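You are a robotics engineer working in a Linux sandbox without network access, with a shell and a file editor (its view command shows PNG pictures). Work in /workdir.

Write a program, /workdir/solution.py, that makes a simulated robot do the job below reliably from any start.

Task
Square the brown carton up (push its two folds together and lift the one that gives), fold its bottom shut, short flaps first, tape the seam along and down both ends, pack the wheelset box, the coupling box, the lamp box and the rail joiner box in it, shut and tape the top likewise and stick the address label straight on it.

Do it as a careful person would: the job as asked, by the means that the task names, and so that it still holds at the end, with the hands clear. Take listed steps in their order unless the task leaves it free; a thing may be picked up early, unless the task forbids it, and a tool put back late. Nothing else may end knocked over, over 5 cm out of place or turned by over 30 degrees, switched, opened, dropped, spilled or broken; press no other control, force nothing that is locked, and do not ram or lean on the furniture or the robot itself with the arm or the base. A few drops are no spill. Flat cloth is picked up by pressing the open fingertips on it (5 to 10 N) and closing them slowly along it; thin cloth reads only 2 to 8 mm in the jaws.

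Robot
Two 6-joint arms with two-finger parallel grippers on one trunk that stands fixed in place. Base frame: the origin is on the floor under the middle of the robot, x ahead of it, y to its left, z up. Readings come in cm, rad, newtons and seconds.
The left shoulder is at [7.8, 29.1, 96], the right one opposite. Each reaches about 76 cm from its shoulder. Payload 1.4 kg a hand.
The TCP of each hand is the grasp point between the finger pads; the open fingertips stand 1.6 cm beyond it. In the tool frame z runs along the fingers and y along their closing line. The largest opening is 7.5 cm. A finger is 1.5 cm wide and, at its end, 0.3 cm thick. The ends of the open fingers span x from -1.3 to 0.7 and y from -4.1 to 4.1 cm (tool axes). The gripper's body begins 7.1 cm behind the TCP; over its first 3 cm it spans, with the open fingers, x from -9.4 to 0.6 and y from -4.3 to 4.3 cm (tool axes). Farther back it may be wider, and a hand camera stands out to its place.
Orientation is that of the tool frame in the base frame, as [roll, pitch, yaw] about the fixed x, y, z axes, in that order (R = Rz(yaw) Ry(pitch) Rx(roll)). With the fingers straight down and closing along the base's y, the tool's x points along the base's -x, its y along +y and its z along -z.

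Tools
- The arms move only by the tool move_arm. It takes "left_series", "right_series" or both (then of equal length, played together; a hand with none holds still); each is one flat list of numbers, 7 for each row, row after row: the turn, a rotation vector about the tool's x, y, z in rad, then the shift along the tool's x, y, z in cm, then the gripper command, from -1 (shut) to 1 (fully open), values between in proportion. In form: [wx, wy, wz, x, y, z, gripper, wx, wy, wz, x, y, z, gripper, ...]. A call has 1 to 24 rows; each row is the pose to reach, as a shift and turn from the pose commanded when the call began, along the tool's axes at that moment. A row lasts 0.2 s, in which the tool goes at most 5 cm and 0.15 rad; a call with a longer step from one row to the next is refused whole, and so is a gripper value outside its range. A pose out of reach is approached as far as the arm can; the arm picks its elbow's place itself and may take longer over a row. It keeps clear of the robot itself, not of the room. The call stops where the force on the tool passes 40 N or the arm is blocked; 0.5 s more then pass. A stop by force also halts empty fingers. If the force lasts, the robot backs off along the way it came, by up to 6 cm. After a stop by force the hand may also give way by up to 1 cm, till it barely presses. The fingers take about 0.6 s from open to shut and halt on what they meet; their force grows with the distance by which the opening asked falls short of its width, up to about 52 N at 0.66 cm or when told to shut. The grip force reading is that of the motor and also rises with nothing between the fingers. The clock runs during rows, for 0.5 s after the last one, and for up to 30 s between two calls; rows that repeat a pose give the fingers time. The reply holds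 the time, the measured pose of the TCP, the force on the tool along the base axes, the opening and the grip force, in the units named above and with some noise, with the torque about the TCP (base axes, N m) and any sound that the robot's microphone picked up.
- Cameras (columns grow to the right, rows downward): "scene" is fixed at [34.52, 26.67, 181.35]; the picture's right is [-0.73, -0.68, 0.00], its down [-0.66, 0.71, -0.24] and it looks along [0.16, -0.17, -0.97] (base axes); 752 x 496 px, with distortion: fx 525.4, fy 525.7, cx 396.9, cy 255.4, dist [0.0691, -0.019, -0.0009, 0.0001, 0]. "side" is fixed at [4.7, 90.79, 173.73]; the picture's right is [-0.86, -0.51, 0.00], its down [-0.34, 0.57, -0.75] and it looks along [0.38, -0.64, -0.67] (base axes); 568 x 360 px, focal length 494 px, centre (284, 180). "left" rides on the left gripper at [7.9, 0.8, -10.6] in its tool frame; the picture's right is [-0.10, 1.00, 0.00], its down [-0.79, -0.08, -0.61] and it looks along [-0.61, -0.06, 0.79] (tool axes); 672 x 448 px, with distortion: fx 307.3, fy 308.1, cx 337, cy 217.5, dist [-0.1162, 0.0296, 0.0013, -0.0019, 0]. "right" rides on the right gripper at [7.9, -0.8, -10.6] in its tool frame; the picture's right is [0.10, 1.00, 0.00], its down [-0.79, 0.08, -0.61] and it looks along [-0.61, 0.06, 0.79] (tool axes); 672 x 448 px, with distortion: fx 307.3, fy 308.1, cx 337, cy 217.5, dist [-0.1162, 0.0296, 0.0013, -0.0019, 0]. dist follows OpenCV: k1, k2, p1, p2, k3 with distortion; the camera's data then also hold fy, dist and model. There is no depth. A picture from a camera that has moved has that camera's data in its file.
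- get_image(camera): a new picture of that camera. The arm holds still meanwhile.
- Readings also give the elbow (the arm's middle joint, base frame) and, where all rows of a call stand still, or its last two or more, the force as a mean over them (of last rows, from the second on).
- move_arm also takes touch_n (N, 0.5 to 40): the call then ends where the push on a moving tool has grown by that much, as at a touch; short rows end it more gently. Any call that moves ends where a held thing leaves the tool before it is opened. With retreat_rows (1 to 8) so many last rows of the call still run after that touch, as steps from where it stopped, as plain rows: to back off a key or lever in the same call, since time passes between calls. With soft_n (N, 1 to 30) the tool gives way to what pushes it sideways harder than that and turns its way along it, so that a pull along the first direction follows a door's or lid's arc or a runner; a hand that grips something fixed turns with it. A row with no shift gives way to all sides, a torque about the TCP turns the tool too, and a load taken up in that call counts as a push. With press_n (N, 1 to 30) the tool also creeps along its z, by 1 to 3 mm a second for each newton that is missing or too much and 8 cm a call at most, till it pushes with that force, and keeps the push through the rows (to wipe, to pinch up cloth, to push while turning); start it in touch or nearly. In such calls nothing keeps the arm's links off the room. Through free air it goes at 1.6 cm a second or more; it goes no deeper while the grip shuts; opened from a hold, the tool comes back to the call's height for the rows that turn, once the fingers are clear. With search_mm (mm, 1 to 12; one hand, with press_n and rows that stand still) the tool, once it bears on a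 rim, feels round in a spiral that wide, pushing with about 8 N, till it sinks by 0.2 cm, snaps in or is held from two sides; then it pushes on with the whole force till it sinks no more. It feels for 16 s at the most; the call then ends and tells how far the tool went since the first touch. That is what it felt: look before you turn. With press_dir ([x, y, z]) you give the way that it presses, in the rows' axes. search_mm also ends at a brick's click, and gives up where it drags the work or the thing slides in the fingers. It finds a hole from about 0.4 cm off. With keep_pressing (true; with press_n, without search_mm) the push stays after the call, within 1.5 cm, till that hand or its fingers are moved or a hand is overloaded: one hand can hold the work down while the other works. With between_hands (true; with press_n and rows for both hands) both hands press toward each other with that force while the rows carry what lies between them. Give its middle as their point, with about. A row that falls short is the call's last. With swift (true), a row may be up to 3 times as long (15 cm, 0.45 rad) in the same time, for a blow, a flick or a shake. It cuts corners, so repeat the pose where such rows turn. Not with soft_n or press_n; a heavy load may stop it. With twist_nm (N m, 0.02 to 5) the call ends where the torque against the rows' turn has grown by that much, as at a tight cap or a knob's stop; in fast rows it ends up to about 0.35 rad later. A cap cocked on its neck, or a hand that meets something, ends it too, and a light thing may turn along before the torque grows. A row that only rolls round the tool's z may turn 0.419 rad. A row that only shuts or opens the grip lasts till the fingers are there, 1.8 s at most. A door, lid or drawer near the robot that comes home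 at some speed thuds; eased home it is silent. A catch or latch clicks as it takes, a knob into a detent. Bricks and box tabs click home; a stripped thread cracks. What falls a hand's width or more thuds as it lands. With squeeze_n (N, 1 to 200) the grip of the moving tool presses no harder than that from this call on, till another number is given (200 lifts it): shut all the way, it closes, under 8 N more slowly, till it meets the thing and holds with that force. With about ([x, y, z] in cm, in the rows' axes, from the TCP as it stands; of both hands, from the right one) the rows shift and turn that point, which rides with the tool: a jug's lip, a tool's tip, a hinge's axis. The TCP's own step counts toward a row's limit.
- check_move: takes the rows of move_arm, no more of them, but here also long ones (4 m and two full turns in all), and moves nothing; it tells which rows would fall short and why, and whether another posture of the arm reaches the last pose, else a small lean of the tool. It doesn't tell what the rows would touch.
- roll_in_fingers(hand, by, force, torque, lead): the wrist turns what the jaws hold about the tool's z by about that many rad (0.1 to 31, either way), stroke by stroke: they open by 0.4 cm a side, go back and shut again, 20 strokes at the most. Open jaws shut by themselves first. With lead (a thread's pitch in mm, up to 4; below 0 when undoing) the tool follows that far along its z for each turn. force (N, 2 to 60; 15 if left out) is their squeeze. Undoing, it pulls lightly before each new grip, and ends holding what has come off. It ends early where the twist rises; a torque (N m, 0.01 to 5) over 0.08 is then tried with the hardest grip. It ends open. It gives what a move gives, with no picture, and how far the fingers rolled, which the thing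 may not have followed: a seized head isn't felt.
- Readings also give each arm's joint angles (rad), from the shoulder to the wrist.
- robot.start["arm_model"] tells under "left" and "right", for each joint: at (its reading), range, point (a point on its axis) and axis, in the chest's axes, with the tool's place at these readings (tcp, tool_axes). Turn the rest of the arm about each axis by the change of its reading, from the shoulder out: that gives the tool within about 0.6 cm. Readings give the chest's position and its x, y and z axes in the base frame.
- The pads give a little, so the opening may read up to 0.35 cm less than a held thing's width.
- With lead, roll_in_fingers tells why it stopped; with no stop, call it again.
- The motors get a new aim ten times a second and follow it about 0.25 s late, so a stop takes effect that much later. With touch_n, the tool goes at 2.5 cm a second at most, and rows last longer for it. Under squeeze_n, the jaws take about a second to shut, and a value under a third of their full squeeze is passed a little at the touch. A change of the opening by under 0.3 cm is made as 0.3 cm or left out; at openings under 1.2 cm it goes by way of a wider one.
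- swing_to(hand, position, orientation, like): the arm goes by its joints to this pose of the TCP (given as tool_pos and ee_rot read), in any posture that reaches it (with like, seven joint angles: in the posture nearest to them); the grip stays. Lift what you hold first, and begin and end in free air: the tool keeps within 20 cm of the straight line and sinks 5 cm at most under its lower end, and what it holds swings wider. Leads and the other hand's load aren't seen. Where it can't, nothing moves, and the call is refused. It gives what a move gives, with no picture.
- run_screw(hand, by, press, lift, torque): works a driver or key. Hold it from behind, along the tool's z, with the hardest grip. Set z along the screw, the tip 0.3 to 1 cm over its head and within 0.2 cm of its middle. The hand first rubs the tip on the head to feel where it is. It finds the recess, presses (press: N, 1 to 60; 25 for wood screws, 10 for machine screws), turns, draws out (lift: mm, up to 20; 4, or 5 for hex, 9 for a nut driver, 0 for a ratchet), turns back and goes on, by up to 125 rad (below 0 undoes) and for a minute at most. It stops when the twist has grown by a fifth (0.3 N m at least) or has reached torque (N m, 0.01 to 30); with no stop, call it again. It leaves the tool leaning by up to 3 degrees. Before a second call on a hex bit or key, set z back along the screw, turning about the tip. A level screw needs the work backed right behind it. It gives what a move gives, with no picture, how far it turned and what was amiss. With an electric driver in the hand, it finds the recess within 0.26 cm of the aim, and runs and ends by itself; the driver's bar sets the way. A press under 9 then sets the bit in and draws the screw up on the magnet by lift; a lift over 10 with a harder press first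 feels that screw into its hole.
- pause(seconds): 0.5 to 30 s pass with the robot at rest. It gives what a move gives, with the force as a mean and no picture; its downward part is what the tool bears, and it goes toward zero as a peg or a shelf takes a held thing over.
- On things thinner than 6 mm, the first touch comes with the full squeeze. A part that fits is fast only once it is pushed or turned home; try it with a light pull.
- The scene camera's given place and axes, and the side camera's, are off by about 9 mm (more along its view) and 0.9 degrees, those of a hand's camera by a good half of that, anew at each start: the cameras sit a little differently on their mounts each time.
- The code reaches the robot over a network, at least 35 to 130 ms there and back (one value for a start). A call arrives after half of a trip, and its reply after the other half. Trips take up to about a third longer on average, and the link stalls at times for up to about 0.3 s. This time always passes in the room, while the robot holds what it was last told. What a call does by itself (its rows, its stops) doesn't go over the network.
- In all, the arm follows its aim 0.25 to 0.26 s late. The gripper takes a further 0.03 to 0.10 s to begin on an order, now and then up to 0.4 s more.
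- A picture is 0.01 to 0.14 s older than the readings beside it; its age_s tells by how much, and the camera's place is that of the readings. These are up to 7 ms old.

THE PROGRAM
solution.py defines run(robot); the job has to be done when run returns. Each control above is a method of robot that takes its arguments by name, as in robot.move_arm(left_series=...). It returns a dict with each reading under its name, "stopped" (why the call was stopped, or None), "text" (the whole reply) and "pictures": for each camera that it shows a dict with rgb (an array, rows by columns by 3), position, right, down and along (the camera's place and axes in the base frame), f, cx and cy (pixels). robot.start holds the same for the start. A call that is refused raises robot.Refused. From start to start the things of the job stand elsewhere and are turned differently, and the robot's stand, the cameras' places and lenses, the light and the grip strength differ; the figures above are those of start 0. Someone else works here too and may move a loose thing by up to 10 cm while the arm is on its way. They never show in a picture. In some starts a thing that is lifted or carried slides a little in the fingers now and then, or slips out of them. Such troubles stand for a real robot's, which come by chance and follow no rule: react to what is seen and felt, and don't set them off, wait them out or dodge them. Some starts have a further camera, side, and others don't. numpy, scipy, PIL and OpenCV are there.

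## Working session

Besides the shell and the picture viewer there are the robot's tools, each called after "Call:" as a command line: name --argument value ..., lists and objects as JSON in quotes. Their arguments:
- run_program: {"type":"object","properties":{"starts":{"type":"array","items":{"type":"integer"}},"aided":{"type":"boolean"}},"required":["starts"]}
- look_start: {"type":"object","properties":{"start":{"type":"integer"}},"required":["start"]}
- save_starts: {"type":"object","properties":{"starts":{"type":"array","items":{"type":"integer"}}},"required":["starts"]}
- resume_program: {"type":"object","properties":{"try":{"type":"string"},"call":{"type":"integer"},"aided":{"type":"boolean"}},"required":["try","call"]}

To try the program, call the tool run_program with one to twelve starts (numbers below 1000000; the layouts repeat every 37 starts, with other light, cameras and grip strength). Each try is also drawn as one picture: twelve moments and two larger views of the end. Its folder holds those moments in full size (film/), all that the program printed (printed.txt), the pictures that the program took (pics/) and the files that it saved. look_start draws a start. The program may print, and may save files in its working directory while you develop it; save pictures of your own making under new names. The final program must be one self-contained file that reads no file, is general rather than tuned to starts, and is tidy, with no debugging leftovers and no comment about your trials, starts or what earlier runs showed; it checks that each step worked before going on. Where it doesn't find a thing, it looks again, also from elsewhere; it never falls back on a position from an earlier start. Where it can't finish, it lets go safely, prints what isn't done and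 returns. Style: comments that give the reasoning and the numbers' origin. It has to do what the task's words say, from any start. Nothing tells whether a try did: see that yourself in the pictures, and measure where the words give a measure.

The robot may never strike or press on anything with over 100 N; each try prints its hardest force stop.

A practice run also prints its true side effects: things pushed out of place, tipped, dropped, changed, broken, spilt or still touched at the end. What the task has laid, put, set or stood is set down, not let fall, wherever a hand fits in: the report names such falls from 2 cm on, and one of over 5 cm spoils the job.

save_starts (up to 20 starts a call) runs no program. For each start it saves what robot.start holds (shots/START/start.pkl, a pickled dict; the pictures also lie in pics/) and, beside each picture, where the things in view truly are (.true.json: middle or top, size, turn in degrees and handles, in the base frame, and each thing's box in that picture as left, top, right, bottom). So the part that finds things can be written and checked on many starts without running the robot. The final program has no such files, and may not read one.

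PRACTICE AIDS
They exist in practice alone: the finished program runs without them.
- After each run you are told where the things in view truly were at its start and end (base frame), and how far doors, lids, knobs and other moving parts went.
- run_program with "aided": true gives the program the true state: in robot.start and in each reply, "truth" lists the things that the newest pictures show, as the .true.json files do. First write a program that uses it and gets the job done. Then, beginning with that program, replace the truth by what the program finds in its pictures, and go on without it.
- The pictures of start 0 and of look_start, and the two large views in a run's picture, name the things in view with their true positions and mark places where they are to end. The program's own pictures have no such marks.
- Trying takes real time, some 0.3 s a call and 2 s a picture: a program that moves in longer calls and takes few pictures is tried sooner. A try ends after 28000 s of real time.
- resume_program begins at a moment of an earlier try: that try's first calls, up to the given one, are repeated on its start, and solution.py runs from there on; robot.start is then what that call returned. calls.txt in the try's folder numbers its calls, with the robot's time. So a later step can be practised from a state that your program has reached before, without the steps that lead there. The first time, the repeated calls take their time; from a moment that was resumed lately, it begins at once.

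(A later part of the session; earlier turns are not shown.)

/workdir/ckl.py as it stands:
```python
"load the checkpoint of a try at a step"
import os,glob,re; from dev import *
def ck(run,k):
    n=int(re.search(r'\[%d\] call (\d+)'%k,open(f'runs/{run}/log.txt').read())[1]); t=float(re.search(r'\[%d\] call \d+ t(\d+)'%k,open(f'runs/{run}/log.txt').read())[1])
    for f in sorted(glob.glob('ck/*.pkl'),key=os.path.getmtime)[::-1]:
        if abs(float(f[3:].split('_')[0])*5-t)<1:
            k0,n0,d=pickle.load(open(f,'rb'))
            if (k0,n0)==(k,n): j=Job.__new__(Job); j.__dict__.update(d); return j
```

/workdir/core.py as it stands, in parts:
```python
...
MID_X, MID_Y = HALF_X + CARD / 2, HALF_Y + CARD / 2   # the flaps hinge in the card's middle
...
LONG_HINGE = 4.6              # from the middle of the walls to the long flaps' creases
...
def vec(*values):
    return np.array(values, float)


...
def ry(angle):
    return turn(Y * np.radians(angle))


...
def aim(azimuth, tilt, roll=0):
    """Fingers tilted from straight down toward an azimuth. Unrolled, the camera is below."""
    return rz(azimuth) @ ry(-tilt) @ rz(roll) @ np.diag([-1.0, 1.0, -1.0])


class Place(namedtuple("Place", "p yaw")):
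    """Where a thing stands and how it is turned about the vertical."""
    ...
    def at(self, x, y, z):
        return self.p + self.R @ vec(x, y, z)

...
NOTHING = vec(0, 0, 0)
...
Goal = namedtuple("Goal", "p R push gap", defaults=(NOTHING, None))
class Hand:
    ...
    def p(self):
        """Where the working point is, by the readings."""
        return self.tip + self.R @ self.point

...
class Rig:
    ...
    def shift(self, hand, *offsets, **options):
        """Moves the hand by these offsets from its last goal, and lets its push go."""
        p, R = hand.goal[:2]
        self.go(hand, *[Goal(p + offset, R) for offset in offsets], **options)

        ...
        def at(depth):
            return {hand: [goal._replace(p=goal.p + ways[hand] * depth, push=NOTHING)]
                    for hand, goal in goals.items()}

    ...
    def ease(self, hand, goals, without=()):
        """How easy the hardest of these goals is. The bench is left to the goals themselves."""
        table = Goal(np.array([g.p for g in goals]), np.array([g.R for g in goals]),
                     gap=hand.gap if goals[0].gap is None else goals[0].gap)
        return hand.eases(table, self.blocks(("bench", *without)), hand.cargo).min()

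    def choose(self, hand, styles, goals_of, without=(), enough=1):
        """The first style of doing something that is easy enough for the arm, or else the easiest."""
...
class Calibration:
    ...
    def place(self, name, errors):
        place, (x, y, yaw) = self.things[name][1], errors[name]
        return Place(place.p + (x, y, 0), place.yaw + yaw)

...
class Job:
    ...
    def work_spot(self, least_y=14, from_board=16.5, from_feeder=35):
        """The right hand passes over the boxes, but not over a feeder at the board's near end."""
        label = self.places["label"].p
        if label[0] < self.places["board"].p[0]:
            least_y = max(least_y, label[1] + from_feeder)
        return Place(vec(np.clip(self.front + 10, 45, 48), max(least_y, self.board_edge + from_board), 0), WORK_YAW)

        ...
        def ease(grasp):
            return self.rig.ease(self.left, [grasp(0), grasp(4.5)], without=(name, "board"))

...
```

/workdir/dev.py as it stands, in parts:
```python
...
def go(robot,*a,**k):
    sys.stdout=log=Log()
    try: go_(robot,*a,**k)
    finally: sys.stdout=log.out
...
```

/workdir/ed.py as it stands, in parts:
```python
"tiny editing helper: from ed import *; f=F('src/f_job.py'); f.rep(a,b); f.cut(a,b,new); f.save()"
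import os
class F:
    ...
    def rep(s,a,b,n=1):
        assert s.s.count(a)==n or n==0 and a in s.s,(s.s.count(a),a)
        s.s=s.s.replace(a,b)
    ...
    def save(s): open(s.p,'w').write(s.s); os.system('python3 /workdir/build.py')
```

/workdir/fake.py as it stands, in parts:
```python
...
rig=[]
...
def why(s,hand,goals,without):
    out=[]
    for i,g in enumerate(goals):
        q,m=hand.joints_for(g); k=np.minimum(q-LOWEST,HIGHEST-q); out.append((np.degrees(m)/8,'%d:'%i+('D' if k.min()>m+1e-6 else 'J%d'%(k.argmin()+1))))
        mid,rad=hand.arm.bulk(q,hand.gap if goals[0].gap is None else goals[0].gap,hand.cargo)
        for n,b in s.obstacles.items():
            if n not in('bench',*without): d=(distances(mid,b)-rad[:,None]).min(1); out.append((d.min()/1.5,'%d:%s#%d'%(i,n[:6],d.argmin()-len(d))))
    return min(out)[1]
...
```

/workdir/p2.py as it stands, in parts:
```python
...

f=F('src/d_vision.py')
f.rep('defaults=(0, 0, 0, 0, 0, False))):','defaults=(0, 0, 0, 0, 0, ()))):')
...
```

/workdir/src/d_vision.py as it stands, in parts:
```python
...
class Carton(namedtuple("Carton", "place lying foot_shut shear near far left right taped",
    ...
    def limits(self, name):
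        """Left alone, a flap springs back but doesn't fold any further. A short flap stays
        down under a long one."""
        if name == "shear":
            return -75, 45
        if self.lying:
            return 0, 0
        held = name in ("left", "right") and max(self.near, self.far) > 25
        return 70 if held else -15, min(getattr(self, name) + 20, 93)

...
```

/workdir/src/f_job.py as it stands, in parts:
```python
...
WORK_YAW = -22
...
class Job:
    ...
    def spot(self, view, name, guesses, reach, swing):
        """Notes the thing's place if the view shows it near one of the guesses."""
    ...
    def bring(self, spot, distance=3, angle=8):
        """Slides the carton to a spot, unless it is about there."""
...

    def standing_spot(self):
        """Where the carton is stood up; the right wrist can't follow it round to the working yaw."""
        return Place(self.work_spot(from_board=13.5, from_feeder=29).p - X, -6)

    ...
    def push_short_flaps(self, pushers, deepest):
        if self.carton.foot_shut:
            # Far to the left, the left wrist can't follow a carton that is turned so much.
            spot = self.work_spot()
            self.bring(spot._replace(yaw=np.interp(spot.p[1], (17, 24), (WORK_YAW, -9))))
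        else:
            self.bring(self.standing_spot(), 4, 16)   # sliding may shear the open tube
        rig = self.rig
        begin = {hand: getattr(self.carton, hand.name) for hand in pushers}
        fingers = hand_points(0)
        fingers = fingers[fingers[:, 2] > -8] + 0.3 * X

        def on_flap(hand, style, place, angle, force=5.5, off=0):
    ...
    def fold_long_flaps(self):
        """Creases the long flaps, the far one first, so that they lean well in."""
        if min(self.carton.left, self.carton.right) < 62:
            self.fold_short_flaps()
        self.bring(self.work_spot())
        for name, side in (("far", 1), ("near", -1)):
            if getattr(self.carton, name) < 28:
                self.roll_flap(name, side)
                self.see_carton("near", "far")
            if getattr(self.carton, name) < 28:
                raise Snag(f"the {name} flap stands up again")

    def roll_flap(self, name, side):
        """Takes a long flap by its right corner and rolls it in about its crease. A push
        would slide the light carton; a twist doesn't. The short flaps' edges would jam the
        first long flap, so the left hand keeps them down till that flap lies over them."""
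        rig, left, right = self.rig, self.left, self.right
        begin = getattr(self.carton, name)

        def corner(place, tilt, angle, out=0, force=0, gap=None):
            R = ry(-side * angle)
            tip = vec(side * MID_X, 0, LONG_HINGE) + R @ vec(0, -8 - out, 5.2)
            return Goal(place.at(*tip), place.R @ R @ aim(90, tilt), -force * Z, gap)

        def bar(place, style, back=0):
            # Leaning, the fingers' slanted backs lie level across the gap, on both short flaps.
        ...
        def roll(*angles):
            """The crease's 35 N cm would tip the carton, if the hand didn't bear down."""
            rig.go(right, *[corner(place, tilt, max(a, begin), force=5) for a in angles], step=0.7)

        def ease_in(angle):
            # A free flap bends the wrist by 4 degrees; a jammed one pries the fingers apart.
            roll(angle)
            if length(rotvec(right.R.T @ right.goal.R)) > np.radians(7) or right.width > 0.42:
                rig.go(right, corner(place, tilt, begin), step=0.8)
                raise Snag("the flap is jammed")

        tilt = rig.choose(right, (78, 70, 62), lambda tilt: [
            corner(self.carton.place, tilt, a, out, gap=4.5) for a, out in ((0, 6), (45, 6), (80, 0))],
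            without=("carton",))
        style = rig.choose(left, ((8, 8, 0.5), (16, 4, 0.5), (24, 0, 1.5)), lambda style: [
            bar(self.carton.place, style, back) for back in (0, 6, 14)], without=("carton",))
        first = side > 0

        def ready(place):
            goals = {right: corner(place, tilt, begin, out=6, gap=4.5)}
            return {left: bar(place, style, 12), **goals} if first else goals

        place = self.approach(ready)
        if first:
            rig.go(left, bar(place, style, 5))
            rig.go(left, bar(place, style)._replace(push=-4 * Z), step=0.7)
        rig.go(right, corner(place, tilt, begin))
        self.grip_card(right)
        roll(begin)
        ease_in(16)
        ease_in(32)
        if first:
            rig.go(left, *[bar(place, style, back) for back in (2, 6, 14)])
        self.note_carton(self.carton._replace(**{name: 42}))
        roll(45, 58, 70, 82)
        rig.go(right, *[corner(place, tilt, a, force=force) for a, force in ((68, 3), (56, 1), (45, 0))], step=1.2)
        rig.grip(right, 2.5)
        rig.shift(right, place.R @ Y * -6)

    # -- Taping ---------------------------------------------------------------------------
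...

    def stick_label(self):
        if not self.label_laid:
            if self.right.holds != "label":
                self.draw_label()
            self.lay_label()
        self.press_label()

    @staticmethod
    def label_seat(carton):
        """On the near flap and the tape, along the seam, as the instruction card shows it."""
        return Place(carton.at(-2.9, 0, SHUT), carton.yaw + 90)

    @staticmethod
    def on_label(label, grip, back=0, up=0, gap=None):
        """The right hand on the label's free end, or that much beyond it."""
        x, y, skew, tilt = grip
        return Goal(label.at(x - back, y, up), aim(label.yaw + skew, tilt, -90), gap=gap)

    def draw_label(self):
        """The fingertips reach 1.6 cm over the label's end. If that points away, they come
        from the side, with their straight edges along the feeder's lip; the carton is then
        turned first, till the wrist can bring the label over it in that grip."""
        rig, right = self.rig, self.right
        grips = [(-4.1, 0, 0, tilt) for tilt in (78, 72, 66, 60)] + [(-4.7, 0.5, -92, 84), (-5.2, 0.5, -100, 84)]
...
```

```bash
cd /workdir && cat > t_rf3.py <<'E'
from ckl import *; import fake
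for run in ('094_start9','096_start21','096_start36'):
    j=ck(run,13); rig=j.rig; right=j.right; P=j.carton.place
    def corner(place, tilt, angle, out=0, side=1,y=-8,h=5.2):
            R = ry(-side * angle)
            tip = vec(side * MID_X, 0, LONG_HINGE) + R @ vec(0, y - out, h)
            return Goal(place.at(*tip), place.R @ R @ aim(90, tilt), NOTHING, 4.5)
    print(run,P,j.work_spot(),j.front)
    for dx,dy,dyaw in ((0,0,0),(1,0,0),(2,0,0),(3,0,0),(0,0,-3),(0,0,-6),(2,0,-6)):
        Q=Place(P.p+(dx,dy,0),P.yaw+dyaw)
        print('  ',dx,dy,dyaw,' far',' '.join('%d:%.2f'%(tilt,rig.ease(right,[corner(Q,tilt,a,o) for a,o in ((0,6),(45,6),(82,0))],('carton',))) for tilt in (78,74,70,66,62)),
          ' near',' '.join('%d:%.2f'%(tilt,rig.ease(right,[corner(Q,tilt,a,o,-1) for a,o in ((0,6),(45,6),(82,0))],('carton',))) for tilt in (78,74,70,66,62)))
    for s in (1,-1): print(fake.why(rig,right,[corner(P,74,a,o,s) for a,o in ((0,6),(45,6),(82,0))],('carton',)))
E
python3 t_rf3.py; cat fake.py | head -80
```

```text
094_start9 Place(p=array([45.3, 19.7, 84.8]), yaw=np.float64(-16.385665989859696)) Place(p=array([45.4, 19.5,  0. ]), yaw=-22) 35.40039273361717
   0 0 0  far 78:-1.69 74:-1.13 70:-0.59 66:-0.67 62:-0.19  near 78:-0.55 74:-0.50 70:-0.52 66:-0.27 62:0.07
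   1 0 0  far 78:-1.69 74:-1.13 70:-0.55 66:-0.67 62:-0.19  near 78:-0.60 74:-0.72 70:-0.54 66:-0.25 62:0.10
   2 0 0  far 78:-1.69 74:-1.13 70:-0.55 66:-0.52 62:-0.19  near 78:-0.89 74:-0.78 70:-0.53 66:-0.24 62:0.15
   3 0 0  far 78:-1.69 74:-1.13 70:-0.55 66:-0.37 62:-0.19  near 78:-1.00 74:-0.78 70:-0.52 66:-0.22 62:0.20
   0 0 -3  far 78:-1.15 74:-0.68 70:-0.73 66:-0.31 62:0.20  near 78:-0.64 74:-0.34 70:-0.30 66:-0.31 62:-0.06
   0 0 -6  far 78:-0.98 74:-0.87 70:-0.22 66:0.45 62:1.00  near 78:-0.68 74:-0.43 70:-0.15 66:-0.12 62:-0.11
   2 0 -6  far 78:-1.35 74:-0.74 70:-0.51 66:-0.59 62:-0.08  near 78:-0.48 74:-0.32 70:-0.50 66:-0.40 62:-0.13
1:label#-29
2:label#-4
096_start21 Place(p=array([47.6, 18.7, 84.8]), yaw=np.float64(-17.32875768847504)) Place(p=array([48. , 18.9,  0. ]), yaw=-22) 40.977689882836316
   0 0 0  far 78:1.00 74:1.00 70:1.00 66:1.00 62:1.00  near 78:1.00 74:1.00 70:1.00 66:1.00 62:1.00
   1 0 0  far 78:1.00 74:1.00 70:1.00 66:1.00 62:1.00  near 78:1.00 74:1.00 70:1.00 66:1.00 62:1.00
   2 0 0  far 78:1.00 74:1.00 70:1.00 66:1.00 62:1.00  near 78:1.00 74:1.00 70:1.00 66:1.00 62:1.00
   3 0 0  far 78:1.00 74:1.00 70:1.00 66:1.00 62:1.00  near 78:1.00 74:1.00 70:1.00 66:1.00 62:1.00
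   0 0 -3  far 78:1.00 74:1.00 70:1.00 66:1.00 62:1.00  near 78:1.00 74:1.00 70:1.00 66:1.00 62:1.00
   0 0 -6  far 78:1.00 74:1.00 70:1.00 66:1.00 62:1.00  near 78:1.00 74:1.00 70:1.00 66:1.00 62:1.00
   2 0 -6  far 78:1.00 74:1.00 70:1.00 66:1.00 62:1.00  near 78:1.00 74:1.00 70:1.00 66:1.00 62:1.00
2:J4
2:board#-59
096_start36 Place(p=array([45. , 14.1, 84.8]), yaw=np.float64(-21.586711130016255)) Place(p=array([45.2, 14. ,  0. ]), yaw=-22) 35.21425917622149
   0 0 0  far 78:-0.84 74:-0.68 70:-0.49 66:-0.27 62:-0.03  near 78:0.66 74:1.00 70:1.00 66:1.00 62:1.00
   1 0 0  far 78:-0.67 74:-0.53 70:-0.35 66:-0.14 62:0.10  near 78:0.85 74:1.00 70:1.00 66:1.00 62:1.00
   2 0 0  far 78:-0.51 74:-0.37 70:-0.20 66:0.00 62:0.23  near 78:1.00 74:1.00 70:1.00 66:1.00 62:1.00
   3 0 0  far 78:-0.34 74:-0.21 70:-0.05 66:0.14 62:0.36  near 78:1.00 74:1.00 70:1.00 66:1.00 62:1.00
   0 0 -3  far 78:-0.89 74:-0.70 70:-0.48 66:-0.23 62:0.05  near 78:0.40 74:0.86 70:1.00 66:1.00 62:1.00
   0 0 -6  far 78:-0.90 74:-0.68 70:-0.43 66:-0.15 62:0.16  near 78:0.16 74:0.60 70:1.00 66:1.00 62:1.00
   2 0 -6  far 78:-0.60 74:-0.40 70:-0.17 66:0.09 62:0.37  near 78:0.54 74:0.98 70:1.00 66:1.00 62:1.00
2:J4
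2:J4
"""Dry run: ideal arms, truth for sight, no contacts. Finds reach and route troubles."""
import glob, json, sys, time, core, util, traceback, warnings; warnings.simplefilter("ignore")
from core import *
np.set_printoptions(precision=1,suppress=True,linewidth=200)
class Fake:
    def __init__(s,st): s.start=st; s.r=dict(st); s.n=0; s.rows=0; s.worst=s.body=s.arms=(9,)
    def pause(s,seconds): return s.r
    def move_arm(s,**kw):
        s.n+=1; r=s.r; r['text']='heard: rip, rip, rip, rip, rip, snap'; r['stopped']=None
        who=[f.name for f in traceback.extract_stack() if f.name not in('send','move','go','move_arm','<module>','shift')][-1]
        for h,side in(('left',1),('right',-1)):
            if h+'_series' not in kw: continue
            rows=np.reshape(kw[h+'_series'],(-1,7)); p0=vec(*r[h+'_tool_pos']); R0=Rotation.from_euler('xyz',r[h+'_ee_rot']).as_matrix(); s.rows+=len(rows)
            assert length(np.diff(rows[:,3:6],axis=0,prepend=0)).max()<5
            for w in rows:
                p,R=p0+R0@w[3:6],R0@turn(w[:3]); q,m=Arm(side).inverse(p+1.6*R[:,2],R)
                k=np.minimum(q-LOWEST,HIGHEST-q)
                s.worst=min(s.worst,(round(float(m),2),h[0],'D' if k.min()>m+1e-6 else 'J%d'%(k.argmin()+1),who))
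                if rig:
                    hd=rig[0].left if side>0 else rig[0].right; mid,rad=Arm(side).bulk(q,3.75*(w[6]+1))
                    if 'trunk' in rig[0].obstacles: s.body=min(s.body,(round(float((distances(mid,rig[0].obstacles['trunk'])-rad[:,None]).min()),1),h[0],who))
            r[h+'_tool_pos']=p; r[h+'_ee_rot']=Rotation.from_matrix(R).as_euler('xyz'); r[h+'_gripper_width']=3.75*(w[6]+1)
        B=[Arm(sd).bulk(Arm(sd).inverse(vec(*r[h+'_tool_pos'])+1.6*(R:=Rotation.from_euler('xyz',r[h+'_ee_rot']).as_matrix())[:,2],R)[0],r[h+'_gripper_width']) for h,sd in(('left',1),('right',-1))]
        s.arms=min(s.arms,(round(float((length(B[0][0][:,None]-B[1][0])-B[0][1][:,None]-B[1][1]).min()),1),who))
        return r
rig=[]
class Dry(Job):
    def look(s,camera='scene'): return View(s.robot.start['pictures']['scene'])
    def calibrate(s,scene):
        for poses in SHOWING: s.rig.travel({hand: Goal(vec(x, y, 93), aim(azimuth, 68, 90 * hand.side), gap=0) for hand, (x, y, azimuth) in zip(s.rig.hands, poses)})
        for poses in LOOKING: s.rig.travel({hand: Goal(vec(*pose[:3]), aim(*pose[3:]), gap=WIDE) for hand, pose in zip(s.rig.hands, poses)})
    def spot(s,view,name,guesses,reach,swing):
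        if name in s.places: return True
        shape=s.thing(name).shape; p=max((view.find(shape,g,reach,swing) for g in guesses),key=lambda f:f[1])[0]
        T={t['name']:t for f in glob.glob(f'shots/{s.robot.no}/pics/*.true.json') for d in [json.load(open(f))] for t in (d['things'] if isinstance(d,dict) else d)}
        if not hasattr(s,'off'):
            q=view.find(s.thing('wheelset box').shape,p,(20,10),30)[0]; s.off=np.r_[(vec(*T['wheelset box']['centre'])-q.p)[:2],0]
        s.note(name,p._replace(p=p.p+s.off)); return True
    def search(s,name): s.rest()
    def see_label(s,seat,up=0): return seat
    def gun_offset(s): return np.zeros(3),1
    def reach_for(s,name,goals_of,camera): s.rig.travel(goals_of(s.places[name])); s.what=name; return s.places[name]
    def see_carton(s,*a): s.rest()
    def approach(s,goals_of): s.rig.travel(goals_of(s.carton.place)); s.what='flap'; return s.carton.place
def feel(s,goals,**k): s.move({h:[g] for h,g in goals.items()}); return 0
Rig.feel=feel; g0=Rig.grip; c0=Rig.choose
def grip(s,hand,gap,**k):
    g0(s,hand,gap,**k)
    if gap==0: hand.width=BOXES[job.what][1][1] if job.what in BOXES else 2.2 if job.what=='gun' else .27
def why(s,hand,goals,without):
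    out=[]
    for i,g in enumerate(goals):
        q,m=hand.joints_for(g); k=np.minimum(q-LOWEST,HIGHEST-q); out.append((np.degrees(m)/8,'%d:'%i+('D' if k.min()>m+1e-6 else 'J%d'%(k.argmin()+1))))
        mid,rad=hand.arm.bulk(q,hand.gap if goals[0].gap is None else goals[0].gap,hand.cargo)
        for n,b in s.obstacles.items():
            if n not in('bench',*without): d=(distances(mid,b)-rad[:,None]).min(1); out.append((d.min()/1.5,'%d:%s#%d'%(i,n[:6],d.argmin()-len(d))))
    return min(out)[1]
def choose(s,hand,styles,goals_of,without=(),enough=1):
    st=c0(s,hand,styles,goals_of,without,enough); e=s.ease(hand,goals_of(st),without)
    if e<.5 and not any(f.name in('<lambda>','ease') for f in traceback.extract_stack()[-5:-1]): notes.append('%s:%s ease %.1f(%s)'%(traceback.extract_stack()[-2].name,hand.name[0],e,why(s,hand,goals_of(st),without)))
    return st
Carton.mended=lambda s,v:s; Rig.grip=grip; Rig.choose=choose
core.Hand.command_for=lambda s,goal:(goal.p-goal.R@s.point,goal.R)
def main(args):
  global job,notes
  for n in map(int,args):
      r=Fake(util.load(n)); r.no=n; job=Dry(r); t0=time.time(); notes=[]; rig[:]=[job.rig]
      for k,(name,step) in enumerate(job.steps()):
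          r.worst=r.body=r.arms=(9,)
          try: step()
          except Snag as e: notes.append(f'FAIL {name}: {e} {[f.name+str(f.lineno) for f in traceback.extract_tb(e.__traceback__)[1:4]]}'); break
          if r.worst[0]<.03: notes.append(f'[{k}]{r.worst}')
          if r.body[0]<.5: notes.append(f'[{k}]body{r.body}')
          if r.arms[0]<2: notes.append(f'[{k}]arms{r.arms}')
      print(n,'calls',r.n,'rows',r.rows,'%.0fs'%(time.time()-t0),*notes,flush=True)
if __name__=='__main__': main(sys.argv[1:])
```

```bash
cd /workdir && cat > t_rf3.py <<'E'
from ckl import *; import fake
for run,k in (('094_start9',13),):
    j=ck(run,k); rig=j.rig; right=j.right; P=j.carton.place
    print(j.places['label'],j.places['board'])
    def corner(place, tilt, angle, out=0, up=0,side=1,y=-8,h=5.2):
            R = ry(-side * angle)
            tip = vec(side * MID_X, 0, LONG_HINGE) + R @ vec(0, y - out, h)
            return Goal(place.at(*tip)+up*Z, place.R @ R @ aim(90, tilt), NOTHING, 4.5)
    for dx,dy,yaw in ((0,0,-16),(0,0,-22),(2.5,0,-22),(0,2,-22),(2.5,2,-22),(2.5,2,-16),(0,4,-22),(0,0,-28)):
      Q=Place(P.p+(dx,dy,0),yaw); print(Q)
      for tilt in (78,70):
        print('  ',tilt,' '.join('%s:%.2f(%s)'%(st,rig.ease(right,[corner(Q,tilt,*st)],('carton',)),fake.why(rig,right,[corner(Q,tilt,*st)],('carton',))[2:]) for st in ((0,6),(0,4,4),(0,),(20,),(45,),(65,),(82,),(45,4,4),(45,6))))
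E
python3 t_rf3.py; sed -n 1,173p src/b_arm.py
```

```text
Place(p=array([ 47.9, -15.5,  88.9]), yaw=np.float64(167.05367058607942)) Place(p=array([ 58.8, -17.9,  81.4]), yaw=np.float64(-12.828028385112585))
Place(p=array([45.3, 19.7, 84.8]), yaw=-16)
   78 (0, 6):-0.98(label#-31) (0, 4, 4):1.00(label#-31) (0,):1.00(label#-31) (20,):1.00(label#-31) (45,):1.00(label#-31) (65,):1.00(label#-29) (82,):0.96(J4) (45, 4, 4):0.98(label#-29) (45, 6):-1.69(label#-29)
   70 (0, 6):-0.22(label#-32) (0, 4, 4):1.00(label#-32) (0,):1.00(label#-31) (20,):1.00(label#-29) (45,):1.00(label#-29) (65,):1.00(label#-29) (82,):1.00(label#-29) (45, 4, 4):1.00(label#-30) (45, 6):-0.57(label#-30)
Place(p=array([45.3, 19.7, 84.8]), yaw=-22)
   78 (0, 6):-0.98(label#-31) (0, 4, 4):1.00(label#-32) (0,):1.00(label#-31) (20,):1.00(label#-31) (45,):1.00(label#-31) (65,):1.00(label#-29) (82,):0.85(J4) (45, 4, 4):0.98(label#-29) (45, 6):-0.30(label#-30)
   70 (0, 6):-0.22(label#-32) (0, 4, 4):1.00(label#-32) (0,):0.80(label#-31) (20,):1.00(label#-29) (45,):1.00(label#-29) (65,):0.89(label#-29) (82,):0.83(label#-29) (45, 4, 4):1.00(label#-30) (45, 6):0.07(label#-30)
Place(p=array([47.8, 19.7, 84.8]), yaw=-22)
   78 (0, 6):-0.98(label#-31) (0, 4, 4):1.00(label#-32) (0,):1.00(label#-31) (20,):1.00(label#-31) (45,):1.00(label#-31) (65,):1.00(label#-29) (82,):1.00(J4) (45, 4, 4):0.98(label#-29) (45, 6):-1.69(label#-29)
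   70 (0, 6):-0.22(label#-32) (0, 4, 4):1.00(label#-32) (0,):1.00(label#-31) (20,):1.00(label#-29) (45,):1.00(label#-29) (65,):1.00(label#-29) (82,):1.00(label#-29) (45, 4, 4):1.00(label#-30) (45, 6):-0.55(label#-29)
Place(p=array([45.3, 21.7, 84.8]), yaw=-22)
   78 (0, 6):-0.98(label#-31) (0, 4, 4):1.00(label#-31) (0,):1.00(label#-31) (20,):1.00(label#-31) (45,):1.00(label#-31) (65,):1.00(label#-29) (82,):1.00(J4) (45, 4, 4):0.98(label#-29) (45, 6):0.11(label#-29)
   70 (0, 6):0.14(label#-32) (0, 4, 4):1.00(label#-32) (0,):1.00(label#-31) (20,):1.00(label#-31) (45,):1.00(label#-29) (65,):1.00(label#-29) (82,):1.00(J4) (45, 4, 4):1.00(label#-30) (45, 6):0.62(label#-30)
Place(p=array([47.8, 21.7, 84.8]), yaw=-22)
   78 (0, 6):-0.98(label#-31) (0, 4, 4):1.00(label#-31) (0,):1.00(label#-31) (20,):1.00(label#-31) (45,):1.00(label#-31) (65,):1.00(label#-29) (82,):1.00(J4) (45, 4, 4):1.00(label#-29) (45, 6):-0.96(label#-29)
   70 (0, 6):0.52(label#-32) (0, 4, 4):1.00(label#-32) (0,):1.00(label#-31) (20,):1.00(label#-31) (45,):1.00(label#-29) (65,):1.00(label#-29) (82,):1.00(J4) (45, 4, 4):1.00(label#-29) (45, 6):-0.31(label#-29)
Place(p=array([47.8, 21.7, 84.8]), yaw=-16)
   78 (0, 6):-0.78(label#-31) (0, 4, 4):1.00(label#-31) (0,):1.00(label#-31) (20,):1.00(label#-31) (45,):1.00(label#-31) (65,):1.00(J4) (82,):1.00(J4) (45, 4, 4):1.00(label#-29) (45, 6):-0.69(label#-29)
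   70 (0, 6):0.63(label#-31) (0, 4, 4):1.00(label#-31) (0,):1.00(label#-31) (20,):1.00(label#-29) (45,):1.00(label#-29) (65,):1.00(label#-29) (82,):1.00(J4) (45, 4, 4):1.00(label#-29) (45, 6):-0.55(label#-29)
Place(p=array([45.3, 23.7, 84.8]), yaw=-22)
   78 (0, 6):-0.30(label#-31) (0, 4, 4):1.00(label#-31) (0,):1.00(label#-31) (20,):1.00(label#-31) (45,):1.00(label#-31) (65,):1.00(J4) (82,):1.00(J4) (45, 4, 4):1.00(label#-29) (45, 6):0.41(label#-29)
   70 (0, 6):0.63(label#-31) (0, 4, 4):1.00(label#-31) (0,):1.00(label#-31) (20,):1.00(label#-31) (45,):1.00(label#-31) (65,):1.00(label#-29) (82,):1.00(J4) (45, 4, 4):1.00(label#-29) (45, 6):1.00(label#-29)
Place(p=array([45.3, 19.7, 84.8]), yaw=-28)
   78 (0, 6):-0.25(label#-32) (0, 4, 4):1.00(label#-32) (0,):0.75(label#-31) (20,):0.66(label#-31) (45,):0.79(label#-31) (65,):1.00(label#-29) (82,):0.86(J4) (45, 4, 4):1.00(label#-30) (45, 6):0.12(label#-32)
   70 (0, 6):-0.08(label#-32) (0, 4, 4):1.00(label#-32) (0,):0.66(label#-31) (20,):1.00(label#-31) (45,):1.00(label#-31) (65,):1.00(label#-31) (82,):1.00(J4) (45, 4, 4):1.00(label#-30) (45, 6):1.00(label#-32)


# ---------------------------------------------------------------------------------------
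# The arm: joints, give, bulk and routes. A hand's pose is that of its fingertips.
# ---------------------------------------------------------------------------------------

TIP = 1.6   # from the TCP to the fingertips

# From robot.start["arm_model"]: a turret, three joints in its plane, a sideways joint, a roll.
TURRET = vec(6, 30, 96)
SHOULDER_OFFSET, UPPER_ARM, ELBOW_OFFSET, FOREARM, WRIST_LINK = 2.0, 26.4, 6.0, 24.5, 7.4
WRIST_TO_TIP = vec(4.4, 0, 16.63 + TIP)
LOWEST = vec(-2.583, -1.536, 0.035, -1.536, 0.035, -2.059)
HIGHEST = vec(3.019, 2.059, 3.054, 1.536, 3.107, 2.059)
HOME = vec(0, 0.473, 1.62, 1.052, 1.571, 0)
# N cm per rad, from how far each joint reads off its command under a known push.
STIFFNESS = vec(25000, 25000, 25000, 1150, 1150, 1100)
# About how many cm the hand moves for a rad of each joint.
LEVERS = vec(45, 45, 35, 24, 18, 10)
LINK_RADIUS = 4.2


class Arm:
    """Side is +1 for left. The errors are each joint's true angle when it reads nought, and
    then how far the TCP is from its reading at the home posture, which is next to nothing."""

    def __init__(self, side, errors=np.zeros(9)):
        self.side, self.zero, self.turret = side, errors[:6], TURRET * (1, side, 1)
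        tips, axes, _ = self.forward(np.array([HOME - self.zero, HOME]))
        read, true = tips - TIP * axes[..., 2]
        self.turret = self.turret + read - true + errors[6:]

    def forward(self, joints):
        """Fingertips, tool axes and points along the forearm and wrist."""
        q = np.moveaxis(joints + self.zero, -1, 0)[..., None]
        out = X * np.cos(q[0]) - Y * np.sin(q[0])
        sideways = X * np.sin(q[0]) + Y * np.cos(q[0])

        def link(from_upright):
            return out * np.sin(from_upright) + Z * np.cos(from_upright)

        forearm, last = q[1] + q[2], q[1] + q[2] + q[3]
        elbow = (self.turret + SHOULDER_OFFSET * out + UPPER_ARM * link(q[1])
                 + ELBOW_OFFSET * link(forearm - np.pi / 2))
        bend = elbow + FOREARM * link(forearm)
        wrist = bend + WRIST_LINK * link(last)
        z = link(last) * np.sin(q[4]) - sideways * np.cos(q[4])
        unrolled = link(last + np.pi / 2)
        x = unrolled * np.cos(q[5]) - np.cross(z, unrolled) * np.sin(q[5])
        R = np.stack([x, np.cross(z, x), z], -1)
        # The last two points stand for the motor that sticks out on the back of the wrist.
        links = [elbow + (bend - elbow) * share for share in (0, 0.25, 0.5, 0.75, 1)]
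        links += [wrist, wrist - 5.5 * unrolled, (bend + wrist) / 2 - 5 * unrolled]
        return wrist + R @ WRIST_TO_TIP, R, np.stack(links, -2)

    def inverse(self, tip, R):
        """Joint angles for a pose, and how many rad of room are left (below zero: out of reach)."""
        x, z = R[..., 0], R[..., 2]
        wrist = tip - R @ WRIST_TO_TIP - self.turret
        azimuth = np.arctan2(wrist[..., 1], wrist[..., 0])
        c, s = np.cos(azimuth), np.sin(azimuth)
        last = np.arctan2(z[..., 0] * c + z[..., 1] * s, z[..., 2])
        sideways = np.arccos(np.clip(z[..., 0] * s - z[..., 1] * c, -1, 1))
        out = np.hypot(wrist[..., 0], wrist[..., 1]) - SHOULDER_OFFSET - WRIST_LINK * np.sin(last)
        up = wrist[..., 2] - WRIST_LINK * np.cos(last)
        span, lower = np.hypot(out, up), np.hypot(ELBOW_OFFSET, FOREARM)
        bend = np.arccos(np.clip((span**2 - UPPER_ARM**2 - lower**2) / (2 * UPPER_ARM * lower), -1, 1))
        shoulder = np.arctan2(out, up) - np.arctan2(lower * np.sin(bend), UPPER_ARM + lower * np.cos(bend))
        elbow = bend + np.arctan2(ELBOW_OFFSET, FOREARM)
        unrolled = np.stack([np.cos(last) * c, np.cos(last) * s, -np.sin(last)], -1)
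        roll = np.arctan2((np.cross(x, unrolled) * z).sum(-1), (x * unrolled).sum(-1))
        pitch = fold_angle(last - shoulder - elbow, 2 * np.pi)
        joints = np.stack([-azimuth, shoulder, elbow, pitch, sideways, roll], -1) - self.zero
        room = np.minimum(joints - LOWEST, HIGHEST - joints).min(-1)
        # The arm is stretched at 51.6 cm; the last centimetre is of no use.
        return joints, np.minimum(room, (50.5 - span) * 0.08)

    def brace(self, joints, loads):
        """The angles to command so that the soft joints, bent by the loads, come to the
        given ones. A load is a point in the tool's axes and the force that acts on it."""
        tips, axes, _ = self.forward(np.vstack([joints, joints + 1e-4 * np.eye(6)]))
        work = sum((tips + axes @ point) @ force for point, force in loads)
        return joints - (work[1:] - work[0]) / 1e-4 / STIFFNESS

    def carry(self, view, joints, mount):
        """A view of the hand's camera, put where this arm and the error of its mount have it."""
        (read_tip, read_R, _), (tip, R, _) = Arm(self.side).forward(joints), self.forward(joints)
        eye = tip + R @ ((view.eye - read_tip) @ read_R + mount[:3])
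        return view.moved(np.append(eye - view.eye, rotvec(R @ turn(mount[3:]) @ read_R.T)))

    def bulk(self, joints, gap, cargo=()):
        """The arm as balls: their middles and radii. Cargo is rows of x, y, z, radius."""
        tip, R, links = self.forward(joints)
        balls = np.vstack([np.pad(hand_points(gap), ((0, 0), (0, 1))), np.reshape(cargo, (-1, 4))])
        middles = tip[..., None, :] + np.einsum("...ij,kj->...ki", R, balls[:, :3])
        return (np.concatenate([middles, links], -2),
                np.append(balls[:, 3], [LINK_RADIUS] * links.shape[-2]))


def hand_points(gap):
    """Points on the outside of a hand that is open by gap, in its axes."""
    points = []
    for back in (0, 1.5, 3, 5, 7, 8.6):
        # A finger is a plate: one edge straight, one slanted, thicker toward its root.
        thick, slanted = 0.3 + 0.22 * back, -1.3 - 0.94 * back
        for x, y in ((0.7, thick), ((0.7 + slanted) / 2, thick), (slanted, 0.3 * thick)):
            points += [(x, gap / 2 + y, -back), (x, -gap / 2 - y, -back)]
    points += [(x, y, z) for x in (0.6, -4.4, -9.4) for y in (-4.3, 0, 4.3) for z in (-8.7, -11.7)]
    points += [(x, y, z) for x in (7, 10.5) for y in (-2.3, 2.3) for z in (-11.3, -15)]   # camera
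    points += [(3, 0, -13), (5, 0, -13)]                                                  # its stalk
    points += [(-4.4 + 3.3 * cos(a), 3.3 * sin(a), z) for a in range(0, 360, 60)          # motor
               for z in (-15, -19, -22)]
    return np.array(points)


def air_between(balls, others):
    """The least gap between two lots of balls; the first may be given for many postures."""
    (middles, radii), (other_middles, other_radii) = balls, others
    return (length(middles[..., None, :] - other_middles) - radii[:, None] - other_radii).min((-2, -1))


def find_route(start, goal, shape, blocks, other, margin):
    """Joint postures from start to goal that keep shape(joints) a margin from the blocks and
    the other arm's balls, or None. Two trees of free moves grow till they meet."""
    def clearances(joints):
        middles, radii = shape(joints)
        to_blocks = (distances(middles, blocks) - radii[:, None]).min(1)
        return np.column_stack([to_blocks, air_between((middles, radii), other) - 1.5]), middles

    end_gaps, end_middles = clearances(np.array([start, goal]))

    def walk(a, b):
        """The free part of the move from a to b, and whether that is all of it."""
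        count = int(np.abs((b - a) * LEVERS).sum() / 2) + 1
        joints = a + (b - a) * np.arange(1, count + 1)[:, None] / count
        gaps, middles = clearances(joints)
        # Near an end that is closer to something than the margin, the need starts from
        # what that end has and grows with the distance from it.
        away = length(middles[:, None] - end_middles).max(-1)
        free = (gaps >= np.minimum(margin, (end_gaps - 0.25 + margin * away[..., None] / 12).min(1))).all(1)
        return joints[:count if free.all() else free.argmin()], free.all()

    def grow(tree, target):
        branch = min(tree, key=lambda b: np.abs((b[-1] - target) * LEVERS).sum())
        joints, arrived = walk(branch[-1], target)
        if len(joints):
            branch = branch + [joints[-1]]
            tree.append(branch)
        return branch, arrived

    if walk(start, goal)[1]:
        return [start, goal]
    chance = np.random.default_rng(0)
    # Stay in front of the trunk, with the elbow up.
    low = np.min([start, goal, np.maximum(LOWEST + 0.06, (-1.3, -0.8, 0, -2, 0, -3))], 0)
    high = np.max([start, goal, np.minimum(HIGHEST - 0.06, (1.3, 1.5, 2.6, 2, 4, 3))], 0)
    trees = [[start]], [[goal]]
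    for attempt in range(400):
        mine, theirs = trees[attempt % 2], trees[1 - attempt % 2]
        stride = chance.normal(size=6) * chance.choice([3, 8]) / LEVERS
        near, _ = grow(mine, np.clip(mine[chance.integers(len(mine))][-1] + stride, low, high))
        far, met = grow(theirs, near[-1])
        if met:
            break
    else:
        return None
    route = (near + far[-2::-1])[::-1 if attempt % 2 else 1]
    for _ in range(40):   # cut the detours
        i, j = sorted(chance.integers(len(route) - 1, size=2))
        a, b = (route[k] + (route[k + 1] - route[k]) * chance.random() for k in (i, j))
        if i < j and walk(a, b)[1]:
            route = route[:i + 1] + [a, b] + route[j + 1:]
    return route
```

```bash
cd /workdir && cat > e1.py <<'E'
from ed import *
f=F('src/f_job.py')
f.rep('''    def standing_spot(self):
''','''    def closing_spot(self):
        """The work spot, or as much farther off as the right wrist needs to roll the far flap in."""
        (x, y, _), height = self.work_spot().p, self.carton.place.p[2]
        spots = [Place(vec(min(x + out, 48), y + left, height), WORK_YAW)
                 for out, left in ((0, 0), (1.5, 0), (3, 0), (3, 2), (3, 4))]
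        return self.rig.choose(self.right, spots, lambda spot: [self.on_corner(spot, 1, 70, 82)],
                               without=("carton",), enough=0.5)

    def standing_spot(self):
''')
f.rep('''            spot = self.work_spot()
            self.bring(spot._replace(yaw=np.interp''','''            spot = self.closing_spot()
            self.bring(spot._replace(yaw=np.interp''')
f.rep('''        self.bring(self.work_spot())
        for name, side in''','''        self.bring(self.closing_spot())
        for name, side in''')
f.rep('''    def roll_flap(self, name, side):
''','''    @staticmethod
    def on_corner(place, side, tilt, angle, out=0, force=0, gap=None):
        """The right hand on the corner of a long flap, or out from it, rising over the feeder."""
        R = ry(-side * angle)
        tip = vec(side * MID_X, 0, LONG_HINGE + 0.7 * out) + R @ vec(0, -8 - out, 5.2)
        return Goal(place.at(*tip), place.R @ R @ aim(90, tilt), -force * Z, gap)

    def roll_flap(self, name, side):
''')
f.rep('''        def corner(place, tilt, angle, out=0, force=0, gap=None):
            R = ry(-side * angle)
            tip = vec(side * MID_X, 0, LONG_HINGE) + R @ vec(0, -8 - out, 5.2)
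            return Goal(place.at(*tip), place.R @ R @ aim(90, tilt), -force * Z, gap)

''','''        def corner(angle, out=0, force=0):
            return self.on_corner(place, side, tilt, angle, out, force)

''')
f.rep('[corner(place, tilt, max(a, begin), force=5) for a in angles]','[corner(max(a, begin), force=5) for a in angles]')
f.rep('rig.go(right, corner(place, tilt, begin), step=0.8)','rig.go(right, corner(begin), step=0.8)')
f.rep('''        tilt = rig.choose(right, (78, 70, 62), lambda tilt: [
            corner(self.carton.place, tilt, a, out, gap=4.5) for a, out in ((0, 6), (45, 6), (80, 0))],
            without=("carton",))
''','''        # Tilted less, the fingers' slanted backs would run into the opposite flap.
        tilt = rig.choose(right, (78, 74, 70), lambda tilt: [
            self.on_corner(self.carton.place, side, tilt, a, out, gap=4.5) for a, out in ((0, 5), (45, 5), (82, 0))],
            without=("carton",), enough=0.3)
''')
f.rep('goals = {right: corner(place, tilt, begin, out=6, gap=4.5)}','goals = {right: self.on_corner(place, side, tilt, begin, out=5, gap=4.5)}')
f.rep('        rig.go(right, corner(place, tilt, begin))\n','        rig.go(right, corner(begin))\n')
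f.rep('[corner(place, tilt, a, force=force) for a, force in','[corner(a, force=force) for a, force in')
f.rep('''        rig.shift(right, place.R @ Y * -6)
''','''        rig.go(right, corner(45, 5))
''')
f.save()
f=F('src/d_vision.py')
f.rep('return 70 if held else -15,','return 70 if held else -45,')
f.save()
E
python3 e1.py && python3 build.py && cat > t_rf3.py <<'E'
from ckl import *; import fake
for run in ('094_start9','096_start21','096_start36','096_start5','096_start32','096_start1','096_start0','096_start6','096_start33'):
  for k in (5,13):
    j=ck(run,k); rig=j.rig; right=j.right
    P=j.closing_spot()
    print(run,k,P,' '.join('%d:%.2f'%(tilt,rig.ease(right,[j.on_corner(P,s,tilt,a,o,gap=4.5) for a,o in ((0,5),(45,5),(82,0))],('carton',))) for s in (1,-1) for tilt in (78,74,70)))
E
python3 t_rf3.py; cat dev.py | head -120
```

```text
094_start9 5 Place(p=array([45.4, 19.5, 91.8]), yaw=-22) 78:1.00 74:1.00 70:1.00 78:1.00 74:1.00 70:1.00
094_start9 13 Place(p=array([45.4, 19.5, 84.8]), yaw=-22) 78:0.40 74:0.73 70:0.76 78:-0.74 74:-0.47 70:-0.16
096_start21 5 Place(p=array([48. , 18.9, 91.8]), yaw=-22) 78:1.00 74:1.00 70:1.00 78:1.00 74:1.00 70:1.00
096_start21 13 Place(p=array([48. , 18.9, 84.8]), yaw=-22) 78:1.00 74:1.00 70:1.00 78:1.00 74:1.00 70:1.00
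096_start36 5 Place(p=array([45.2, 14. , 91.8]), yaw=-22) 78:1.00 74:1.00 70:1.00 78:1.00 74:1.00 70:1.00
096_start36 13 Place(p=array([48. , 18. , 84.8]), yaw=-22) 78:0.24 74:0.40 70:0.58 78:1.00 74:1.00 70:1.00
096_start5 5 Place(p=array([45. , 14. , 91.8]), yaw=-22) 78:1.00 74:1.00 70:1.00 78:1.00 74:1.00 70:1.00
096_start5 13 Place(p=array([48. , 16. , 84.8]), yaw=-22) 78:0.42 74:0.56 70:0.73 78:1.00 74:1.00 70:1.00
096_start32 5 Place(p=array([45. , 14. , 91.8]), yaw=-22) 78:1.00 74:1.00 70:1.00 78:1.00 74:1.00 70:1.00
096_start32 13 Place(p=array([48. , 14. , 84.8]), yaw=-22) 78:0.45 74:0.57 70:0.73 78:1.00 74:1.00 70:1.00
096_start1 5 Place(p=array([45. , 14. , 91.8]), yaw=-22) 78:1.00 74:1.00 70:1.00 78:1.00 74:1.00 70:1.00
096_start1 13 Place(p=array([45. , 14. , 84.8]), yaw=-22) 78:0.32 74:0.46 70:0.63 78:1.00 74:1.00 70:1.00
096_start0 5 Place(p=array([48. , 14. , 91.8]), yaw=-22) 78:1.00 74:1.00 70:1.00 78:1.00 74:1.00 70:1.00
096_start0 13 Place(p=array([48. , 14. , 84.8]), yaw=-22) 78:1.00 74:1.00 70:1.00 78:1.00 74:1.00 70:1.00
096_start6 5 Place(p=array([45.3, 14. , 91.8]), yaw=-22) 78:1.00 74:1.00 70:1.00 78:1.00 74:1.00 70:1.00
096_start6 13 Place(p=array([45.3, 14. , 84.8]), yaw=-22) 78:0.27 74:0.42 70:0.59 78:1.00 74:1.00 70:1.00
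096_start33 5 Place(p=array([45.2, 14. , 91.8]), yaw=-22) 78:1.00 74:1.00 70:1.00 78:1.00 74:1.00 70:1.00
096_start33 13 Place(p=array([46.7, 14. , 84.8]), yaw=-22) 78:0.21 74:0.35 70:0.51 78:1.00 74:1.00 70:1.00
"""Development harness: checkpoints, truth comparison, optional truth override."""
import os, sys, pickle, time, traceback, numpy as np
import core
from core import *
np.set_printoptions(precision=1,suppress=True,linewidth=200)
class Tap:
    "counts calls, keeps the newest truth"
    def __init__(s,robot): s.r=robot; s.start=robot.start; s.n=0; s.T={}; s.fresh={}; s.t=robot.start.get('t',0); s.last=robot.start; s.take(robot.start)
    def take(s,r):
        t=r.get('truth')
        if t is not None:
            things={x['name'].replace('brown carton ',''):x for x in (t.get('things',[]) if isinstance(t,dict) else t)}
            s.T.update(things); s.fresh=things
        if 'left_tool_pos' in r: s.last=r; s.t=r['t']
    def __getattr__(s,k):
        f=getattr(s.r,k)
        if k=='Refused': return f
        def call(**kw):
            r=f(**kw); s.n+=1; s.take(r)
            if k=='get_image': s.pic=r['pictures'][kw['camera']]
            else:
                odd=[l[:110] for l in r['text'].split('\n') if not l.startswith(('t:','left_','right_','chest','heard: rip','heard: snap','stops so far')) and 'joints allow' not in l and l.strip()]
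                if odd: print('   !!',s.n,odd)
            return r
        return call
def true_carton(T,like):
    "Carton from the listed parts, in the attitude of `like`"
    ang=lambda n:T[n]['now'] if n in T else None
    th=next((T[n]['now'] for n in('left wall','right wall') if n in T),None)
    if th is None: th=180-T['back wall']['now'] if 'back wall' in T else 90
    u,v,w=Y,Z,X; d=-u*cos(th)+v*sin(th); P=[];W=[]
    mids={'front':-d*MID_X,'back':d*MID_X,'left':u*MID_Y,'right':-u*MID_Y}
    for k,m in mids.items():
        n='brown carton' if k=='front' else k+' wall'
        if n in T: P.append(m); W.append(T[n]['centre'])
        for e,sg in(('bottom',-1),('top',1)):
            n=f'{k} {e} flap'
            if n in T: P.append(m+w*sg*(4.6 if k in('front','back') else 4.25)); W.append(T[n]['pivot'])
    if len(P)<3: return None
    P,W=np.array(P),np.array(W,float); R=Rotation.align_vectors(W-W.mean(0),P-P.mean(0))[0].as_matrix(); c=W.mean(0)-R@P.mean(0)
    yaw=bearing(R@u)-90; Q=rz(yaw); own=Q@ry(-90) if like.lying else Q
    e='top' if like.foot_shut else 'bottom'; sg=1 if e=='top' else -1
    tilt=np.degrees(np.arccos(np.clip((R@w*sg)@own[:,2],-1,1))); bk=(R@v)@own[:,0]>0
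    f=lambda k,old:T.get(f'{k} {e} flap',{'now':np.nan})['now']
    return Carton(Place(c,yaw),like.lying,like.foot_shut,(th-90)*(1 if bk else -1),f('front' if bk else 'back',like.near),f('back' if bk else 'front',like.far),f('left',like.left),f('right',like.right)),tilt
def brief(c): return '%s %.0f s%.0f n%.0f f%.0f l%.0f r%.0f'%(c.place.p,c.place.yaw,*c[3:8])
TRUE={'board':'spares board','label':'address label','gun':'red tape gun','flat carton':'brown carton'}
class Dev(Job):
    override=False; verbose=True
    def look(s,camera='scene'):
        v=super().look(camera); r=s.robot
        pickle.dump(dict(n=r.n,camera=camera,picture=r.pic,truth=r.fresh,covers=v.covers,eye=v.eye,axes=v.axes,errors=s.errors,joints={h.name:h.joints for h in s.rig.hands},carton=s.carton,places=dict(s.places),stage=getattr(s,'stage',''),by=traceback.extract_stack()[-2].name,
                         hands={h.name:(h.tip,h.R,h.width) for h in s.rig.hands}),open('look_%03d.pkl'%r.n,'wb'))
        return v
    def calibrate(s,scene):
        super().calibrate(scene); T=s.robot.T; E=[]
        for k,p in s.places.items():
            t=T.get(TRUE.get(k,k))
            if t: E.append((p.p-(t['handles'][0] if k=='gun' else t['centre']))[:2])
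        print('   calibrated: things off',np.mean(E,0),'sd',np.std(E,0),'zeros',*[np.degrees(s.errors[h][:6]).round().astype(int) for h in('left','right')])
    def gun_offset(s):
        r=super().gun_offset(); print('    gun offset',r[0].round(2).tolist(),'%.2f'%r[1]); return r
    def see_label(s,seat,up=0):
        r=super().see_label(seat,up); t=s.robot.fresh.get('address label')
        print('## label',s.robot.n,r and (seat.local(r.p)[:2],round(r.yaw-seat.yaw,1)),'true',t and (seat.local(vec(*t['centre'])),round(float(fold_angle(t['yaw']-seat.yaw,90)),1),t['tilt'])); return r
    def draw_box(s,name,ease):
        p=s.places[name]; super().draw_box(name,ease); print('## drew',s.robot.n,name,p.p[:2],round(p.yaw),'->',s.places[name].p[:2],round(s.places[name].yaw),'ease %.1f'%ease(s.places[name]))
    def find_box(s,name):
        n=s.robot.n; super().find_box(name); t=s.robot.T.get(name)
        print('   find_box',name,'calls',s.robot.n-n,'err',(s.places[name].p-t['centre'])[:2])
    def drag_gun(s,gun): r=super().drag_gun(gun); print('## drag',s.robot.n,r); return r
    def topple_gun(s,gun): r=super().topple_gun(gun); print('## topple',s.robot.n,r); return r
    def hold_gun(s,grip):
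        if traceback.extract_stack()[-2].name=='carry_gun': print('## carry',s.robot.n,'grip',grip.p,grip.R[:,2],'width',s.left.width)
        super().hold_gun(grip)
    def clear_hands(s): print('   snag at call',s.robot.n); super().clear_hands()
    def note(s,name,place):
        super().note(name,place); t=s.robot.fresh.get(TRUE.get(name,name))
        if t and s.verbose and traceback.extract_stack()[-2].name=='spot':
            p=t['handles'][0] if name=='gun' else t['centre']; print('   ',name,place.p[:2],round(place.yaw),'err',(place.p-p)[:2])
    def see_carton(s,*unknown):
        like=s.carton
        try: super().see_carton(*unknown); like=s.carton
        except Snag as e:
            if not s.override: raise
            print('   VISION',e)
        t=true_carton(s.robot.fresh,like)
        if t:
            print('   ',s.robot.n,'true',brief(t[0]),'tilt %.0f'%t[1],'| err',(s.carton.place.p-t[0].place.p)[:2],'%.0f'%(s.carton.place.yaw-t[0].place.yaw),*['%s%+.0f'%(k[0],getattr(s.carton,k)-getattr(t[0],k)) for k in unknown])
            if s.override:
                if t[1]>12: raise Snag('wrong attitude')
                if s.carton.place.differs(t[0].grounded().place,.8,3): s.note_carton(s.carton._replace(place=t[0].place))
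                s.note_carton(s.carton._replace(**{k:getattr(t[0],k) for k in unknown if np.isfinite(getattr(t[0],k))}))
LOG=[]
def _send(rig,goals,_orig=Rig.send,**kw):
    h0=Counter(rig.heard)
    try: return _orig(rig,goals,**kw)
    finally:
        tap=rig.robot
        if isinstance(tap,Tap):
            by=[f for f in traceback.extract_stack()[:-1] if f.name not in('move','go','shift','grip','follow','fold','stroke','squeeze','settle')]
            rec=dict(n=tap.n,by=f'{by[-1].name}:{by[-1].lineno}',heard=dict(rig.heard-h0),T=dict(tap.fresh),t=tap.t,carton=getattr(rig,'job',None) and rig.job.carton,
                hands={h.name[0]:dict(goal=goals[h][-1] if h in goals else None,p=h.p,R=h.R,tip=h.tip,cmd=h.command,w=h.width,F=vec(*tap.last[h.name+'_ft_force'])) for h in rig.hands})
            with open('trace.pkl','ab') as f: pickle.dump(rec,f)
Rig.send=_send
def key(r): return np.r_[r['t']*.2,r['left_tool_pos'],r['right_tool_pos']]
class Log:
    "everything goes to log.txt; only snags reach the tool's reply"
    def __init__(s): s.f=open('log.txt','w'); s.out=sys.stdout; s.line=''; s.stage=''
    def write(s,t):
        s.f.write(t); s.f.flush(); s.line+=t
        while '\n' in s.line:
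            l,s.line=s.line.split('\n',1)
            if l.startswith('['): s.stage=l.split(']')[0]+']'
            if l.startswith(('Once','FAILED','end','While','##')): s.out.write(s.stage+' '+l.replace('Once more, since ','').replace('np.float64','').replace('array','')[:220]+'\n')
    def flush(s): pass
def go(robot,*a,**k):
    sys.stdout=log=Log()
    try: go_(robot,*a,**k)
    finally: sys.stdout=log.out
```

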